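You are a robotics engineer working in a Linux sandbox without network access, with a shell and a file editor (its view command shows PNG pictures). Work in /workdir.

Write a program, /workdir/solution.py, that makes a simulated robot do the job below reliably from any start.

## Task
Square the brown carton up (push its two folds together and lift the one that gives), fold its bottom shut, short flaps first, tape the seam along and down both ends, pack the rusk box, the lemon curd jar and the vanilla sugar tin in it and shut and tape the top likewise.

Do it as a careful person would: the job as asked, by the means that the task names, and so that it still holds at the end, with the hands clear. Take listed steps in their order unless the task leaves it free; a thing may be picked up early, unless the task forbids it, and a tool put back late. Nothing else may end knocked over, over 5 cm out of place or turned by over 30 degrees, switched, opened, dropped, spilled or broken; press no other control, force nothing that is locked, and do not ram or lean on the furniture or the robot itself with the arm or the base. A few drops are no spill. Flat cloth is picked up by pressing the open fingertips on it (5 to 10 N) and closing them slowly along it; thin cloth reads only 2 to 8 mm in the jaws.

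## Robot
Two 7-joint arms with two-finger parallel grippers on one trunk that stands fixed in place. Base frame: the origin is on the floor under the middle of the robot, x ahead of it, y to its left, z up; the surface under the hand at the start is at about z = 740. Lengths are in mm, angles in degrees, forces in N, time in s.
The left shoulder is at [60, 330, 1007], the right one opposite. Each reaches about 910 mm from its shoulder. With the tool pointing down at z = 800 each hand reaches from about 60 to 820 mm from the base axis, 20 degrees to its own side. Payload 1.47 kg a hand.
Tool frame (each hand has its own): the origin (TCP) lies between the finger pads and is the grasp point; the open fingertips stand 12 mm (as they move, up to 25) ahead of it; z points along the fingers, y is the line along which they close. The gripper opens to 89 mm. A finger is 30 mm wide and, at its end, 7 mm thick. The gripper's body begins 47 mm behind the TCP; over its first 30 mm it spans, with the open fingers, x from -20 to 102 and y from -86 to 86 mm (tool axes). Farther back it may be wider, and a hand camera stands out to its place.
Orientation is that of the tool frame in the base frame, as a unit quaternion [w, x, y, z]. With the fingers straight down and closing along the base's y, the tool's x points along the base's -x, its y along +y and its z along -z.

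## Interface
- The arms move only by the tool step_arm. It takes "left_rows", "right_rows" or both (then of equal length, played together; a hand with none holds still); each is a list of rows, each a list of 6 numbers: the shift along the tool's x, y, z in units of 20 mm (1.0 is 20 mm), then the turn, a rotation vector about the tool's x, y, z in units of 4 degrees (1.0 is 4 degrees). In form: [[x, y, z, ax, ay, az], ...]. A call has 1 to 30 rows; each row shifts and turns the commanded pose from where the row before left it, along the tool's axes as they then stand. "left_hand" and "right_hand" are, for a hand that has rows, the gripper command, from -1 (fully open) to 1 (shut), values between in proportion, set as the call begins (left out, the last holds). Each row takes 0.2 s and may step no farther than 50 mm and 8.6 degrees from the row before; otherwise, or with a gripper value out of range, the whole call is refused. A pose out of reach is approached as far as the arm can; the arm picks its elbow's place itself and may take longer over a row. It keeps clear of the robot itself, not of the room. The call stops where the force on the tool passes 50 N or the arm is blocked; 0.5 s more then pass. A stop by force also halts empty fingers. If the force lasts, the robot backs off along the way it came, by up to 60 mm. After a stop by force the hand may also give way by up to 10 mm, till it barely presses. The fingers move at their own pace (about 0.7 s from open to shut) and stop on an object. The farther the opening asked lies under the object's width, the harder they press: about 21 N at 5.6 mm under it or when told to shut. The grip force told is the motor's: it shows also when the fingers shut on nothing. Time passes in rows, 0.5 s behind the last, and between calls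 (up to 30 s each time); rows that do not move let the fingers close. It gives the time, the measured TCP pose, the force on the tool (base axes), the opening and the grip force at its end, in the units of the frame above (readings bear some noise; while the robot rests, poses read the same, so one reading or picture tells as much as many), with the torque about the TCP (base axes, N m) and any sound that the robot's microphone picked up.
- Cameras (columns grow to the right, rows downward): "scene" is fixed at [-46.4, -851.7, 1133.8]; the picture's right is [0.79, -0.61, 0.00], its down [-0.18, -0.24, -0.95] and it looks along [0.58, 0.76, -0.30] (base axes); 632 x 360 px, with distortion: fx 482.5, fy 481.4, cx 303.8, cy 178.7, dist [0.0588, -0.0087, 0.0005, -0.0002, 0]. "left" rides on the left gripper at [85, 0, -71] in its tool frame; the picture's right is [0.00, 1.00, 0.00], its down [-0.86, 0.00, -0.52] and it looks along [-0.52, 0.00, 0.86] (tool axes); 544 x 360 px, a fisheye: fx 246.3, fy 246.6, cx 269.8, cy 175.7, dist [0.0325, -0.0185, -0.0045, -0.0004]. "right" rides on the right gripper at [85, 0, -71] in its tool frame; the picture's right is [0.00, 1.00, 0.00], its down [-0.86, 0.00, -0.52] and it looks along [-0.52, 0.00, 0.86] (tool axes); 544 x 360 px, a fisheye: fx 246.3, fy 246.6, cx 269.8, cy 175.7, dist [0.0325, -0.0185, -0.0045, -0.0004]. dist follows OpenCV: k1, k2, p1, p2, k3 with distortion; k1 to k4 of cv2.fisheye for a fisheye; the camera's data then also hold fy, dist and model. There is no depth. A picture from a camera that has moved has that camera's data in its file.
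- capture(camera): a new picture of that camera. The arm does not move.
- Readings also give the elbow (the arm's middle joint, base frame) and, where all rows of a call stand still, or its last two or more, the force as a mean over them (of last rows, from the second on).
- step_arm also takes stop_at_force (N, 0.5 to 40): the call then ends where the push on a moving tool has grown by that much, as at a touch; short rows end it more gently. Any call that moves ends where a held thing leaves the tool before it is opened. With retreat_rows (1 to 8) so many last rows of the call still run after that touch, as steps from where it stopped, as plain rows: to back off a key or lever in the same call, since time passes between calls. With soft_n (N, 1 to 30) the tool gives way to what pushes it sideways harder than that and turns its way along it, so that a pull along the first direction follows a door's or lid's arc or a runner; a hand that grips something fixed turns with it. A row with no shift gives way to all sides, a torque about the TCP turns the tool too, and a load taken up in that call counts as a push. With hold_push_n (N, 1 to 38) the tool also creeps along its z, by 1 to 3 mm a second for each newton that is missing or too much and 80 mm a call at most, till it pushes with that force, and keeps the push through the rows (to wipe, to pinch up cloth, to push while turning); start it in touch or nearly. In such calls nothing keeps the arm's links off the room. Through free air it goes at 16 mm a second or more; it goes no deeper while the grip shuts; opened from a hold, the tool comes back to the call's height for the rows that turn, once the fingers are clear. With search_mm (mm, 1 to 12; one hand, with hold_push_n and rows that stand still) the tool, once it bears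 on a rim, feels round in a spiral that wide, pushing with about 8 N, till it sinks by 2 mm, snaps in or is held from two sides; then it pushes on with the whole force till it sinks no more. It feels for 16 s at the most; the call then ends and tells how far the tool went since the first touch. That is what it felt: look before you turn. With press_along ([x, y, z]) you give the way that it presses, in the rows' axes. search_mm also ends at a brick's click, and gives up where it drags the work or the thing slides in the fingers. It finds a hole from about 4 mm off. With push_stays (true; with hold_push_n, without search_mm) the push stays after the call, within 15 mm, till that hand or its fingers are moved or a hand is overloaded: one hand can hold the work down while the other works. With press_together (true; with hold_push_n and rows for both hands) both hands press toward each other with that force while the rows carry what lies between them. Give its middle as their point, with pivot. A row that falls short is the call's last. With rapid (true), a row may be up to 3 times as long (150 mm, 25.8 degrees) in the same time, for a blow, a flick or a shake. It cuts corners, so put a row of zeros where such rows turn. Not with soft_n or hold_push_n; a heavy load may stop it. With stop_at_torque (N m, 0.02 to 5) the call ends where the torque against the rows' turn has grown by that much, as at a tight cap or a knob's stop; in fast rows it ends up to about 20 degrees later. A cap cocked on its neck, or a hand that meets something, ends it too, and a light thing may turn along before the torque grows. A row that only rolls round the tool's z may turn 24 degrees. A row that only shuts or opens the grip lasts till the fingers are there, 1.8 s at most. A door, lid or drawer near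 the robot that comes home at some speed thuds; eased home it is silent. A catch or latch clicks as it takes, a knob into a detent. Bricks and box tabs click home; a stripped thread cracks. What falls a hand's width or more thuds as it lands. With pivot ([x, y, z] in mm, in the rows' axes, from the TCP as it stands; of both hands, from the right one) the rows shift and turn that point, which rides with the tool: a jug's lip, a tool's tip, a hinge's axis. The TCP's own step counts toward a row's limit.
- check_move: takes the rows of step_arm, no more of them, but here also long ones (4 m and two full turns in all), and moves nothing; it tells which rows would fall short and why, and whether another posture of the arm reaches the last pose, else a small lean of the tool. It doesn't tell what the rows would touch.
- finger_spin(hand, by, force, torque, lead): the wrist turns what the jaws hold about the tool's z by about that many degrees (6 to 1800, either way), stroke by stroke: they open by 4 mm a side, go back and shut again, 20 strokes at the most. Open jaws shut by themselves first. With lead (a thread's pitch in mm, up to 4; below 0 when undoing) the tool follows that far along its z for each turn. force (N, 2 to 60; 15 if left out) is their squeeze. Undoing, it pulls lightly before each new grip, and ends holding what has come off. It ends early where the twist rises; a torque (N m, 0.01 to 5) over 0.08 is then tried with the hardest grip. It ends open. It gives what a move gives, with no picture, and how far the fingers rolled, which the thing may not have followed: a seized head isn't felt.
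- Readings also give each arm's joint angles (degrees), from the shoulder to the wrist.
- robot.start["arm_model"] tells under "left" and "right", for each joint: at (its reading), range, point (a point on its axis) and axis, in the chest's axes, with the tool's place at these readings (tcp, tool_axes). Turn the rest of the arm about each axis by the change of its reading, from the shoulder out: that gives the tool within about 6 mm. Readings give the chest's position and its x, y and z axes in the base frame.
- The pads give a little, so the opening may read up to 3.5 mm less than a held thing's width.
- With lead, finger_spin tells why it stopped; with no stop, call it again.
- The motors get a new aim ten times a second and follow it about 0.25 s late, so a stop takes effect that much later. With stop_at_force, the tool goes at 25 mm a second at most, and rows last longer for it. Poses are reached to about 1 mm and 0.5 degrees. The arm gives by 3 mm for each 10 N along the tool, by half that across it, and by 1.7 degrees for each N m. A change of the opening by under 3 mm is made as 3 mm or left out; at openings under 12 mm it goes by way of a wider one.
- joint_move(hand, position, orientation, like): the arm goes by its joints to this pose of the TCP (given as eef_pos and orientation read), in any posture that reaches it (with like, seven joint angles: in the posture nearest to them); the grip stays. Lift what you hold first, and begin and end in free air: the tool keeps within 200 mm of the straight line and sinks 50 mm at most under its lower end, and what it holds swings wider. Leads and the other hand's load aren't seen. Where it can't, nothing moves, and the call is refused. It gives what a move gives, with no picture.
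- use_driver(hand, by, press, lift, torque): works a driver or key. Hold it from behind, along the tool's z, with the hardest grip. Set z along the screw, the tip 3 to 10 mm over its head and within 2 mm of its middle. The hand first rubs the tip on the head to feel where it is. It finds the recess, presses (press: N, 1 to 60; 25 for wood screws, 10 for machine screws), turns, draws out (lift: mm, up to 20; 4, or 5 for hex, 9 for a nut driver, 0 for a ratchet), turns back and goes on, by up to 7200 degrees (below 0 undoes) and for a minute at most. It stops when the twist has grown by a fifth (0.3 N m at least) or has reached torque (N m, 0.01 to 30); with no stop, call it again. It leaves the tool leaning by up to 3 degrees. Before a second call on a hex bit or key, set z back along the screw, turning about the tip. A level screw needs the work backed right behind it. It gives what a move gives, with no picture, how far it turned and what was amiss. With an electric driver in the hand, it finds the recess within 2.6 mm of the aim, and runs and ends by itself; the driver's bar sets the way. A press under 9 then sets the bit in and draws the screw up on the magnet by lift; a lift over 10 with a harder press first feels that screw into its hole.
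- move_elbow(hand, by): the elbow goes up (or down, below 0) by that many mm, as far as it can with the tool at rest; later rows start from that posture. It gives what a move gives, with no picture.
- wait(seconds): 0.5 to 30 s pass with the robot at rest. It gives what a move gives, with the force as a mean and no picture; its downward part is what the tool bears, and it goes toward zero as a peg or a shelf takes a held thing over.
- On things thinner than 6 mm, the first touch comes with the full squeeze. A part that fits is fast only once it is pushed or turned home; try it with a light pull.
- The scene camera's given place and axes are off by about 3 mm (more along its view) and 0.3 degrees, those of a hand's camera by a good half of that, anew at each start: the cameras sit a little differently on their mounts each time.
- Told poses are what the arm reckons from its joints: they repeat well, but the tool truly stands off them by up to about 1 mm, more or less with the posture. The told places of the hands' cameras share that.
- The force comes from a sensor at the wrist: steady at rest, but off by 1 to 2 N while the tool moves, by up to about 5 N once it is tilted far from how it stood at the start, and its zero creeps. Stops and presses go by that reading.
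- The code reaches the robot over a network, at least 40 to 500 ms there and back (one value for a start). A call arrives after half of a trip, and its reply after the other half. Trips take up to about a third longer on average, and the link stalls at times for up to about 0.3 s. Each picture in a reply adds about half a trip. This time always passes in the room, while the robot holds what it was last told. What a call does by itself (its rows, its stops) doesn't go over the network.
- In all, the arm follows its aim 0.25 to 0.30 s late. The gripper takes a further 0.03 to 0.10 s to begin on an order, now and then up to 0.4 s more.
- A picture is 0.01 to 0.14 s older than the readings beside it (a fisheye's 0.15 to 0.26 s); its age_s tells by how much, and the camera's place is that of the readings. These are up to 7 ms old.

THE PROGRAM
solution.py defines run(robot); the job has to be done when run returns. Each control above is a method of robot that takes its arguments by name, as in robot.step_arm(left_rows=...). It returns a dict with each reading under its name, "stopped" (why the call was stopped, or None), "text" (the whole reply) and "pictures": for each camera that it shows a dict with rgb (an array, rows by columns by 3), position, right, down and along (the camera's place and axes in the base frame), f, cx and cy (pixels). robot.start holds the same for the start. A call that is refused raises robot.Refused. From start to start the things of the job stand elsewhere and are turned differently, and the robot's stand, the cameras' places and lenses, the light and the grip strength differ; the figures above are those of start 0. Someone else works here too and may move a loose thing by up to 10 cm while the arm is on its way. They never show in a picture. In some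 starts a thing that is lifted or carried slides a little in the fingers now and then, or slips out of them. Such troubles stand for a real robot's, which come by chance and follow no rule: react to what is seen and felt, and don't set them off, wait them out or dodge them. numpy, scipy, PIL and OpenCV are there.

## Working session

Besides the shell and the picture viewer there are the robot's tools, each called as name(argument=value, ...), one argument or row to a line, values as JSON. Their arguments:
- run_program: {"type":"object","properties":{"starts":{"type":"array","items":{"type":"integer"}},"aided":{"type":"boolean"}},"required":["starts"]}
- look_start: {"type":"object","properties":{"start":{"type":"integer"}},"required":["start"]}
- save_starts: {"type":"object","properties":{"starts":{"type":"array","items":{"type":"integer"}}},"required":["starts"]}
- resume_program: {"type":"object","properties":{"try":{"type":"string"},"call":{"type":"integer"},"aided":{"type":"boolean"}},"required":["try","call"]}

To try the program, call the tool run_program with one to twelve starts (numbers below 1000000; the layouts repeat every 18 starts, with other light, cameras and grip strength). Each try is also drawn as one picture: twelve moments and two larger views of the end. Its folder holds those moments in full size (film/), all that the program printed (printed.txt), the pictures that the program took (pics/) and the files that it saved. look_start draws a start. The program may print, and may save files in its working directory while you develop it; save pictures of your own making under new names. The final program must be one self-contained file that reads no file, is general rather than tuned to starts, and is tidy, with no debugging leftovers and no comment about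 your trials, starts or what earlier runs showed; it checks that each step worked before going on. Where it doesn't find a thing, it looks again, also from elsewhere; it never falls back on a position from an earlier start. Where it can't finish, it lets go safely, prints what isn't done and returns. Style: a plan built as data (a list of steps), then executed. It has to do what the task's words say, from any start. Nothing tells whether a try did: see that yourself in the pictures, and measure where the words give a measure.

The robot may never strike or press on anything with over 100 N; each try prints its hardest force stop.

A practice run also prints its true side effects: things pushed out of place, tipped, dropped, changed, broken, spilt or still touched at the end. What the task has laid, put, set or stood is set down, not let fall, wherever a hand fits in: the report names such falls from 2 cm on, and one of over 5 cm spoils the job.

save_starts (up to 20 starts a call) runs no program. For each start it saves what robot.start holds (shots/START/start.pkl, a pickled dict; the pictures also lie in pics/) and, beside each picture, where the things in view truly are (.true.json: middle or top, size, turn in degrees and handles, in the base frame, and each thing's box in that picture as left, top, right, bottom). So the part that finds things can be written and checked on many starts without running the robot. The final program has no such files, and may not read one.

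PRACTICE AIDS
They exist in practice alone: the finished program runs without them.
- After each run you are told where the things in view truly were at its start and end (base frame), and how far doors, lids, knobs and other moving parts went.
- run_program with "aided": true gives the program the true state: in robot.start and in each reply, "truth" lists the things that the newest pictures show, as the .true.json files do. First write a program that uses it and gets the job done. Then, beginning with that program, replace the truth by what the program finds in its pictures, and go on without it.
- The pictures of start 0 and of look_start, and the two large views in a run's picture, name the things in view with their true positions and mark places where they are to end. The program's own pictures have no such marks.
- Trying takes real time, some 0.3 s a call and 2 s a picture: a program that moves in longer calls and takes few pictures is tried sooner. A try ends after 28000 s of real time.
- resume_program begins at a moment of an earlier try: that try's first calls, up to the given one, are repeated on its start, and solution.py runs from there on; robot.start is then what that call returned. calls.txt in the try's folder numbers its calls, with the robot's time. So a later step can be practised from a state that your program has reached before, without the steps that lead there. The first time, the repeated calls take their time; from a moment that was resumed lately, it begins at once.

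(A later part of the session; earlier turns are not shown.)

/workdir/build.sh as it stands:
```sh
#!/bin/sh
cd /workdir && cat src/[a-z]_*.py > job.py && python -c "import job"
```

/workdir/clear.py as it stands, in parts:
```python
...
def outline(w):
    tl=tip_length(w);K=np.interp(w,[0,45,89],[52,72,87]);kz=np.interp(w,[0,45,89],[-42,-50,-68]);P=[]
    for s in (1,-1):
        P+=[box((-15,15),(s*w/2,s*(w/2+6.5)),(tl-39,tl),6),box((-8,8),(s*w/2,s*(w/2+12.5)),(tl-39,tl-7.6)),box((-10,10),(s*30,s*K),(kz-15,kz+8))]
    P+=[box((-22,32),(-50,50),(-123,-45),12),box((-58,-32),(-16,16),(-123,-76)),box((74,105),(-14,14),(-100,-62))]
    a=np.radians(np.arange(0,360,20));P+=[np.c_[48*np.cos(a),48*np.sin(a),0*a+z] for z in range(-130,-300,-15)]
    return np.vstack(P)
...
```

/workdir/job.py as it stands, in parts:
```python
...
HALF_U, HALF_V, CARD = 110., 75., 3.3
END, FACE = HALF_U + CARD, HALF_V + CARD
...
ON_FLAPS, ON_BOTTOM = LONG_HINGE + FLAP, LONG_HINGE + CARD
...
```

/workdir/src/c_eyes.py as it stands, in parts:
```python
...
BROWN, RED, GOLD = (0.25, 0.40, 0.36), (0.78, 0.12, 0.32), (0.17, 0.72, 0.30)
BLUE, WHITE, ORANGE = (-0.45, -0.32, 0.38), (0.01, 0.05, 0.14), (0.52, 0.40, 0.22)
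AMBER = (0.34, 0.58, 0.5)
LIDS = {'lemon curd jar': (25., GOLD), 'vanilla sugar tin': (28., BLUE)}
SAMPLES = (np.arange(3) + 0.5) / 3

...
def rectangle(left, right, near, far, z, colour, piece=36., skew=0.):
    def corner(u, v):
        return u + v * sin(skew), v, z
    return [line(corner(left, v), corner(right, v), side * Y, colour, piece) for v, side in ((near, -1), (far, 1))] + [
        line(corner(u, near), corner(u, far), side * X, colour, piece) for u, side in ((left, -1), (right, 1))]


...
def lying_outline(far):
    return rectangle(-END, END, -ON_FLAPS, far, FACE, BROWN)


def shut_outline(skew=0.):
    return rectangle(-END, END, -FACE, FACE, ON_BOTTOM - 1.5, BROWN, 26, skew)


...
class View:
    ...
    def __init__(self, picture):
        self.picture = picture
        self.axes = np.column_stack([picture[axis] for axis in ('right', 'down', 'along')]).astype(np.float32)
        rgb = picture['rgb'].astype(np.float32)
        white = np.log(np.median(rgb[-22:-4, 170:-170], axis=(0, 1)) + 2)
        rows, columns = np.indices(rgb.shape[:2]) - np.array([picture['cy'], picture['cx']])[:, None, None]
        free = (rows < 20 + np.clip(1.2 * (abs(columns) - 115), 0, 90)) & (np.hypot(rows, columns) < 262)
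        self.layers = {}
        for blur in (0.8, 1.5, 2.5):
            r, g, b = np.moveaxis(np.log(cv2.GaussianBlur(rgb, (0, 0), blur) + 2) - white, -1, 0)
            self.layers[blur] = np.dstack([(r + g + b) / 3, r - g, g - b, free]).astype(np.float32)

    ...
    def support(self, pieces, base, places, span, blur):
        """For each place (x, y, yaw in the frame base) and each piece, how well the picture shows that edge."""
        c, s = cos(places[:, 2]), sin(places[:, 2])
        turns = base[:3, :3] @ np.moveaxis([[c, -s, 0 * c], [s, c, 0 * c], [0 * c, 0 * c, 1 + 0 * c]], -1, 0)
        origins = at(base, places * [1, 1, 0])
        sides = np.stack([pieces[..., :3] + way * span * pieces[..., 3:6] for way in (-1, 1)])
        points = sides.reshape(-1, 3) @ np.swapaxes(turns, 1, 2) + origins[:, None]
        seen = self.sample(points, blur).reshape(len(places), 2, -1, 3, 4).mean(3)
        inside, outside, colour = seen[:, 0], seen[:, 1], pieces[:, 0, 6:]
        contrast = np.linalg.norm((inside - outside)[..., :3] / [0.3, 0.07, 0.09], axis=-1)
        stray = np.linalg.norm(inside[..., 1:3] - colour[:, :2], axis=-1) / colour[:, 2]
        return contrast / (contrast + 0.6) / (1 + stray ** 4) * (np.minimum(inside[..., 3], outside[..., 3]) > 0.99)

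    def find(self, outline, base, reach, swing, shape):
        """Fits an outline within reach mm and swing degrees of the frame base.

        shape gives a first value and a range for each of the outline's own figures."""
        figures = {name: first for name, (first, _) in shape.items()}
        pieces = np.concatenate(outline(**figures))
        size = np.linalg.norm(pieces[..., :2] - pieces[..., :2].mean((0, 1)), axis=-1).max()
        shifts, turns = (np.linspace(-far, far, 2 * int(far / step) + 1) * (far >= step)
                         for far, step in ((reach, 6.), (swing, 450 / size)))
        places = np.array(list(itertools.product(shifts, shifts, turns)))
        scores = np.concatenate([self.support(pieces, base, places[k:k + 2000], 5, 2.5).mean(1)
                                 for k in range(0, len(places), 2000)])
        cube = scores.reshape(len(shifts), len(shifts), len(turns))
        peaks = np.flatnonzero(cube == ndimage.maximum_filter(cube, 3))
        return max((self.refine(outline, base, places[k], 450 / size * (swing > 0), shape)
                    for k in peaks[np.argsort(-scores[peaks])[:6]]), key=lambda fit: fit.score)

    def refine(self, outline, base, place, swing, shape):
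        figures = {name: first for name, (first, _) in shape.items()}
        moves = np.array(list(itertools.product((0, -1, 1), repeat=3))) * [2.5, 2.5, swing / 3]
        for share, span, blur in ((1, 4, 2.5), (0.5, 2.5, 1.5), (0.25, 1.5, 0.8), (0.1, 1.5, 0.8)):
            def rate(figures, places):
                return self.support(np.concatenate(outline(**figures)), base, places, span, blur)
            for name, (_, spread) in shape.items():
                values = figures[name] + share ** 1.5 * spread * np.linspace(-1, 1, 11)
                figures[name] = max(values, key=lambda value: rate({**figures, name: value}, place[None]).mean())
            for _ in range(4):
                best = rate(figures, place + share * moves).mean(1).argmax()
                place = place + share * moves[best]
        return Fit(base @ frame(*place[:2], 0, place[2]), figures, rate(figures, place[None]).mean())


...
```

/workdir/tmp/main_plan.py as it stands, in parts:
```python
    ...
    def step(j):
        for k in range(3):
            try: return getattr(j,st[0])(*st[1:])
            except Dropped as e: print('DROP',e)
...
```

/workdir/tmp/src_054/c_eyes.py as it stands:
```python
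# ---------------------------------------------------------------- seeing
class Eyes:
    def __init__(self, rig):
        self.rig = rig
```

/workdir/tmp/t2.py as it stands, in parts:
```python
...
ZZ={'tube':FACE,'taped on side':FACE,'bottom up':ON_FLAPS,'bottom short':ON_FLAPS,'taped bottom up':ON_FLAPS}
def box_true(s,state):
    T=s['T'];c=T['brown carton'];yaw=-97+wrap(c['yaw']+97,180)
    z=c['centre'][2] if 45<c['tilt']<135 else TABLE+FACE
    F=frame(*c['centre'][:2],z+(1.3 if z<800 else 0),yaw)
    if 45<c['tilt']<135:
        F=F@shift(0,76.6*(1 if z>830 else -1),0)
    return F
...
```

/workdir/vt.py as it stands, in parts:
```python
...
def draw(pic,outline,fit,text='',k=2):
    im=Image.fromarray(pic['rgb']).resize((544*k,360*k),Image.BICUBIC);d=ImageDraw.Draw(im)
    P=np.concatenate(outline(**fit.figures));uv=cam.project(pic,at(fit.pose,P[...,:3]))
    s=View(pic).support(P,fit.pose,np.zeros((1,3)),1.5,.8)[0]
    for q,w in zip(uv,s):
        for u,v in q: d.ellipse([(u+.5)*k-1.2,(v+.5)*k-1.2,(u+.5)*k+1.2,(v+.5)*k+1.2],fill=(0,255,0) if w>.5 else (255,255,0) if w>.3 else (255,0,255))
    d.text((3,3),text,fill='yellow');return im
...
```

```bash
cd /workdir; python - <<'E'
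p='src/c_eyes.py';s=open(p).read()
a=s.index("        contrast = np.linalg.norm((inside");b=s.index("    def find(self")
s=s[:a]+'''        step = outside - inside
        hue = (step[..., 1:3] @ HUE) * np.sign(WOOD_HUE - colour[:, :2] @ HUE)
        contrast = (step[..., 0] / 0.35) ** 2 + (step[..., 2] / 0.15) ** 2 + (np.maximum(hue, 0) / 0.03) ** 2
        stray = np.linalg.norm(inside[..., 1:3] - colour[:, :2], axis=-1) / colour[:, 2]
        doubt = stray ** 4 + (np.minimum(hue, 0) / 0.035) ** 2
        return contrast / (contrast + 1) / (1 + doubt) * (np.minimum(inside[..., 3], outside[..., 3]) > 0.99)

'''+s[b:]
s=s.replace("AMBER = (0.34, 0.58, 0.5)\n","AMBER = (0.34, 0.58, 0.5)\nHUE, WOOD_HUE = np.float32([1, -0.6]), 0.06\n")
s=s.replace("for blur in (0.8, 1.5, 2.5):","for blur in (1, 1.5, 2.5):")
s=s.replace("((1, 4, 2.5), (0.5, 2.5, 1.5), (0.25, 1.5, 0.8), (0.1, 1.5, 0.8))","((1, 4, 2.5), (0.5, 3, 1.5), (0.25, 2, 1), (0.1, 2, 1))")
s=s.replace("figures, rate(figures, place[None]).mean())","figures, self.support(np.concatenate(outline(**figures)), base, place[None], 3, 1.5).mean())")
s=s.replace("return rectangle(-END, END, -ON_FLAPS, far, FACE, BROWN)","return rectangle(-HALF_U - 1, HALF_U + 1, -ON_FLAPS, far - 1, FACE, BROWN)")
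s=s.replace("return rectangle(-END, END, -FACE, FACE, ON_BOTTOM - 1.5, BROWN, 26, skew)","return rectangle(-HALF_U, HALF_U, -FACE + 1.5, FACE - 1.5, ON_BOTTOM, BROWN, 26, skew)")
open(p,'w').write(s)
E
./build.sh; sed -i 's/np.zeros((1,3)),1.5,.8)/np.zeros((1,3)),3,1.5)/' vt.py; sed -i '/^K=/,/^    return F$/d; s/box_true(s,state)/box_true(s)/; s/^sheet.*//' tmp/t2.py; python tmp/t2.py 054_start3 054_start16 048 046 | sed "s/'//g; s/  */ /g" | cut -c1-150
```

```text
054 56 tube [ 1.2 35.1 0.4] 0.32 {} btf=0 ltf=0 lw=89 rtf=-0 0.3s
054 67 bottom up [-1. 4.2 0.6] 0.71 {skew: -0.8, long: 0.9} bBf=0 fBf=0 lBf=0 lw=91 rBf=-0 0.4s
054 74 bottom short [ 1.5 0.6 -1. ] 0.59 {left: 68.0, right: 83.9, skew: 0.5, long: -0.6, uneven: 0.0} bBf=0 fBf=0 lBf=69 lw=87 rBf=94 1.3s
054 89 shut [-2.5 9.8 1.6] 0.49 {skew: -1.6} bBf=88 fBf=90 lBf=90 lw=92 rBf=94 0.4s
054 128 taped bottom up [-1.6 3.2 -0.4] 0.65 {skew: -2.5} bBf=90 fBf=90 lBf=90 lw=92 rBf=94 0.4s
054 140 taped on side [ 0.8 3.3 -0.5] 0.45 {} ftf=0 ltf=0 lw=92 rtf=-0 0.2s
054 150 open [-2.7 4.7 0.9] 0.72 {skew: 2.5, long: 1.7} btf=1 ftf=0 ltf=0 lw=92 rtf=-0 0.4s
054 159 splayed [-3.4 1.3 0.7] 0.40 {skew: 2.4, long: -58.1, uneven: 0.1} btf=-52 ftf=-52 ltf=0 lw=92 rtf=-0 0.9s
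054 174 splayed [-3.3 0.5 -0.3] 0.42 {skew: 2.1, long: -70.0, uneven: 0.6} btf=-52 ftf=-52 ltf=0 lw=92 rtf=-0 0.9s
054 189 splayed [-3.4 1.2 -0.1] 0.40 {skew: 1.9, long: -62.6, uneven: 5.7} btf=-52 ftf=-52 ltf=0 lw=92 rtf=-0 0.9s
054 198 splayed [-2.9 1.7 0.4] 0.39 {skew: 2.7, long: -46.2, uneven: -3.7} btf=-52 ftf=-52 ltf=0 lw=92 rtf=-0 0.9s
054 209 splayed [-2.7 2.2 -0.1] 0.41 {skew: 1.7, long: -69.5, uneven: 3.3} btf=-52 ftf=-52 ltf=0 lw=92 rtf=-0 0.9s
054 222 splayed [-2.8 2.1 -0.1] 0.40 {skew: 1.6, long: -63.9, uneven: 6.1} btf=-52 ftf=-52 ltf=0 lw=92 rtf=-0 0.9s
054 230 open [-3.4 2.7 0.2] 0.72 {skew: 2.9, long: 0.8} btf=1 ftf=0 ltf=0 lw=92 rtf=-0 0.4s
054 237 top short [-2.8 4.5 -0.7] 0.63 {left: 59.0, right: 70.3, skew: 0.8, long: 0.7, uneven: 0.9} btf=1 ftf=0 ltf=62 lw=92 rtf=62 1.2s
054 252 shut [-1.1 5.2 -0.3] 0.53 {skew: 1.6} btf=90 ftf=88 ltf=90 lw=92 rtf=90 0.3s
054 57 tube [-0.8 -2.8 -1.5] 0.23 {} btf=0 ltf=0 lw=91 rtf=-0 0.3s
054 68 bottom up [-2. 4.2 0.3] 0.55 {skew: -1.5, long: -0.6} bBf=0 fBf=0 lBf=0 lw=91 rBf=-0 0.4s
054 75 bottom short [-0.1 5.8 0.4] 0.50 {left: 77.6, right: 79.1, skew: 1.0, long: -1.8, uneven: 2.3} bBf=0 fBf=0 lBf=77 lw=90 rBf=80 1.3s
054 89 shut [-2.2 11. 1.7] 0.45 {skew: -1.5} bBf=87 fBf=90 lBf=90 lw=92 rBf=90 0.3s
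054 130 taped bottom up [-0.5 4.6 0.2] 0.49 {skew: -2.1} bBf=90 fBf=90 lBf=90 lw=92 rBf=90 0.3s
054 143 taped on side [1. 9.1 0.7] 0.37 {} btf=1 ftf=1 ltf=0 lw=92 rtf=-0 0.2s
054 153 open [-3.5 6.1 -0.3] 0.58 {skew: 0.6, long: 0.8} btf=1 ftf=1 ltf=0 lw=92 rtf=-0 0.4s
054 162 splayed [-2.3 3.3 -1.2] 0.27 {skew: -0.7, long: -44.9, uneven: 3.5} btf=-52 ftf=-53 ltf=0 lw=92 rtf=-0 1.0s
054 175 splayed [-1.5 2.4 0.6] 0.30 {skew: 3.7, long: -64.7, uneven: 9.1} btf=-52 ftf=-53 ltf=0 lw=92 rtf=-0 0.9s
054 188 splayed [-1.9 2.7 0.5] 0.28 {skew: 1.3, long: -38.5, uneven: -2.5} btf=-52 ftf=-53 ltf=0 lw=92 rtf=-0 0.9s
054 201 splayed [-2.4 3.7 -0.6] 0.30 {skew: 1.4, long: -55.8, uneven: 6.8} btf=-52 ftf=-53 ltf=0 lw=92 rtf=-0 0.9s
048 125 taped bottom up [-1.6 1.8 -0.4] 0.65 {skew: -2.4} bBf=90 fBf=90 lBf=90 lw=92 rBf=90 0.3s
048 136 taped on side [ 0.2 2. -0. ] 0.39 {} ftf=0 ltf=0 lw=92 rtf=-0 0.2s
048 145 open [-2.2 1.8 0.3] 0.68 {skew: 2.6, long: 1.3} btf=1 ftf=0 ltf=0 lw=92 rtf=-0 0.4s
048 153 splayed [-2.3 0.6 -0.1] 0.36 {skew: 1.3, long: -56.1, uneven: -0.2} btf=-53 ftf=-52 ltf=0 lw=92 rtf=-0 0.9s
048 166 splayed [-2.8 0.3 -0.7] 0.35 {skew: 0.6, long: -73.1, uneven: 8.8} btf=-53 ftf=-52 ltf=0 lw=92 rtf=-0 0.9s
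048 180 splayed [-2.5 0.4 0.1] 0.37 {skew: 2.0, long: -67.9, uneven: 5.7} btf=-53 ftf=-52 ltf=0 lw=92 rtf=-0 0.9s
046 125 taped bottom up [-1.5 1. -0.9] 0.63 {skew: -2.3} bBf=90 fBf=90 lBf=90 lw=92 rBf=90 0.3s
046 136 taped on side [ 0. 7.1 -0.1] 0.38 {} ftf=0 ltf=0 lw=92 rtf=-0 0.2s
046 146 open [-2.4 -1.6 0.9] 0.70 {skew: 3.7, long: 3.7} btf=1 ftf=0 ltf=0 lw=92 rtf=-0 0.4s
046 154 splayed [-3.1 0.1 -0.3] 0.37 {skew: 2.3, long: -70.1, uneven: 6.1} btf=-51 ftf=-52 ltf=0 lw=92 rtf=-0 1.0s
046 167 splayed [-2.8 0. -0.5] 0.35 {skew: 1.5, long: -72.1, uneven: 8.2} btf=-51 ftf=-52 ltf=0 lw=92 rtf=-0 1.0s
046 180 splayed [-2.7 0.9 -1.1] 0.35 {skew: 0.5, long: -60.0, uneven: 1.3} btf=-51 ftf=-52 ltf=0 lw=92 rtf=-0 0.9s
```

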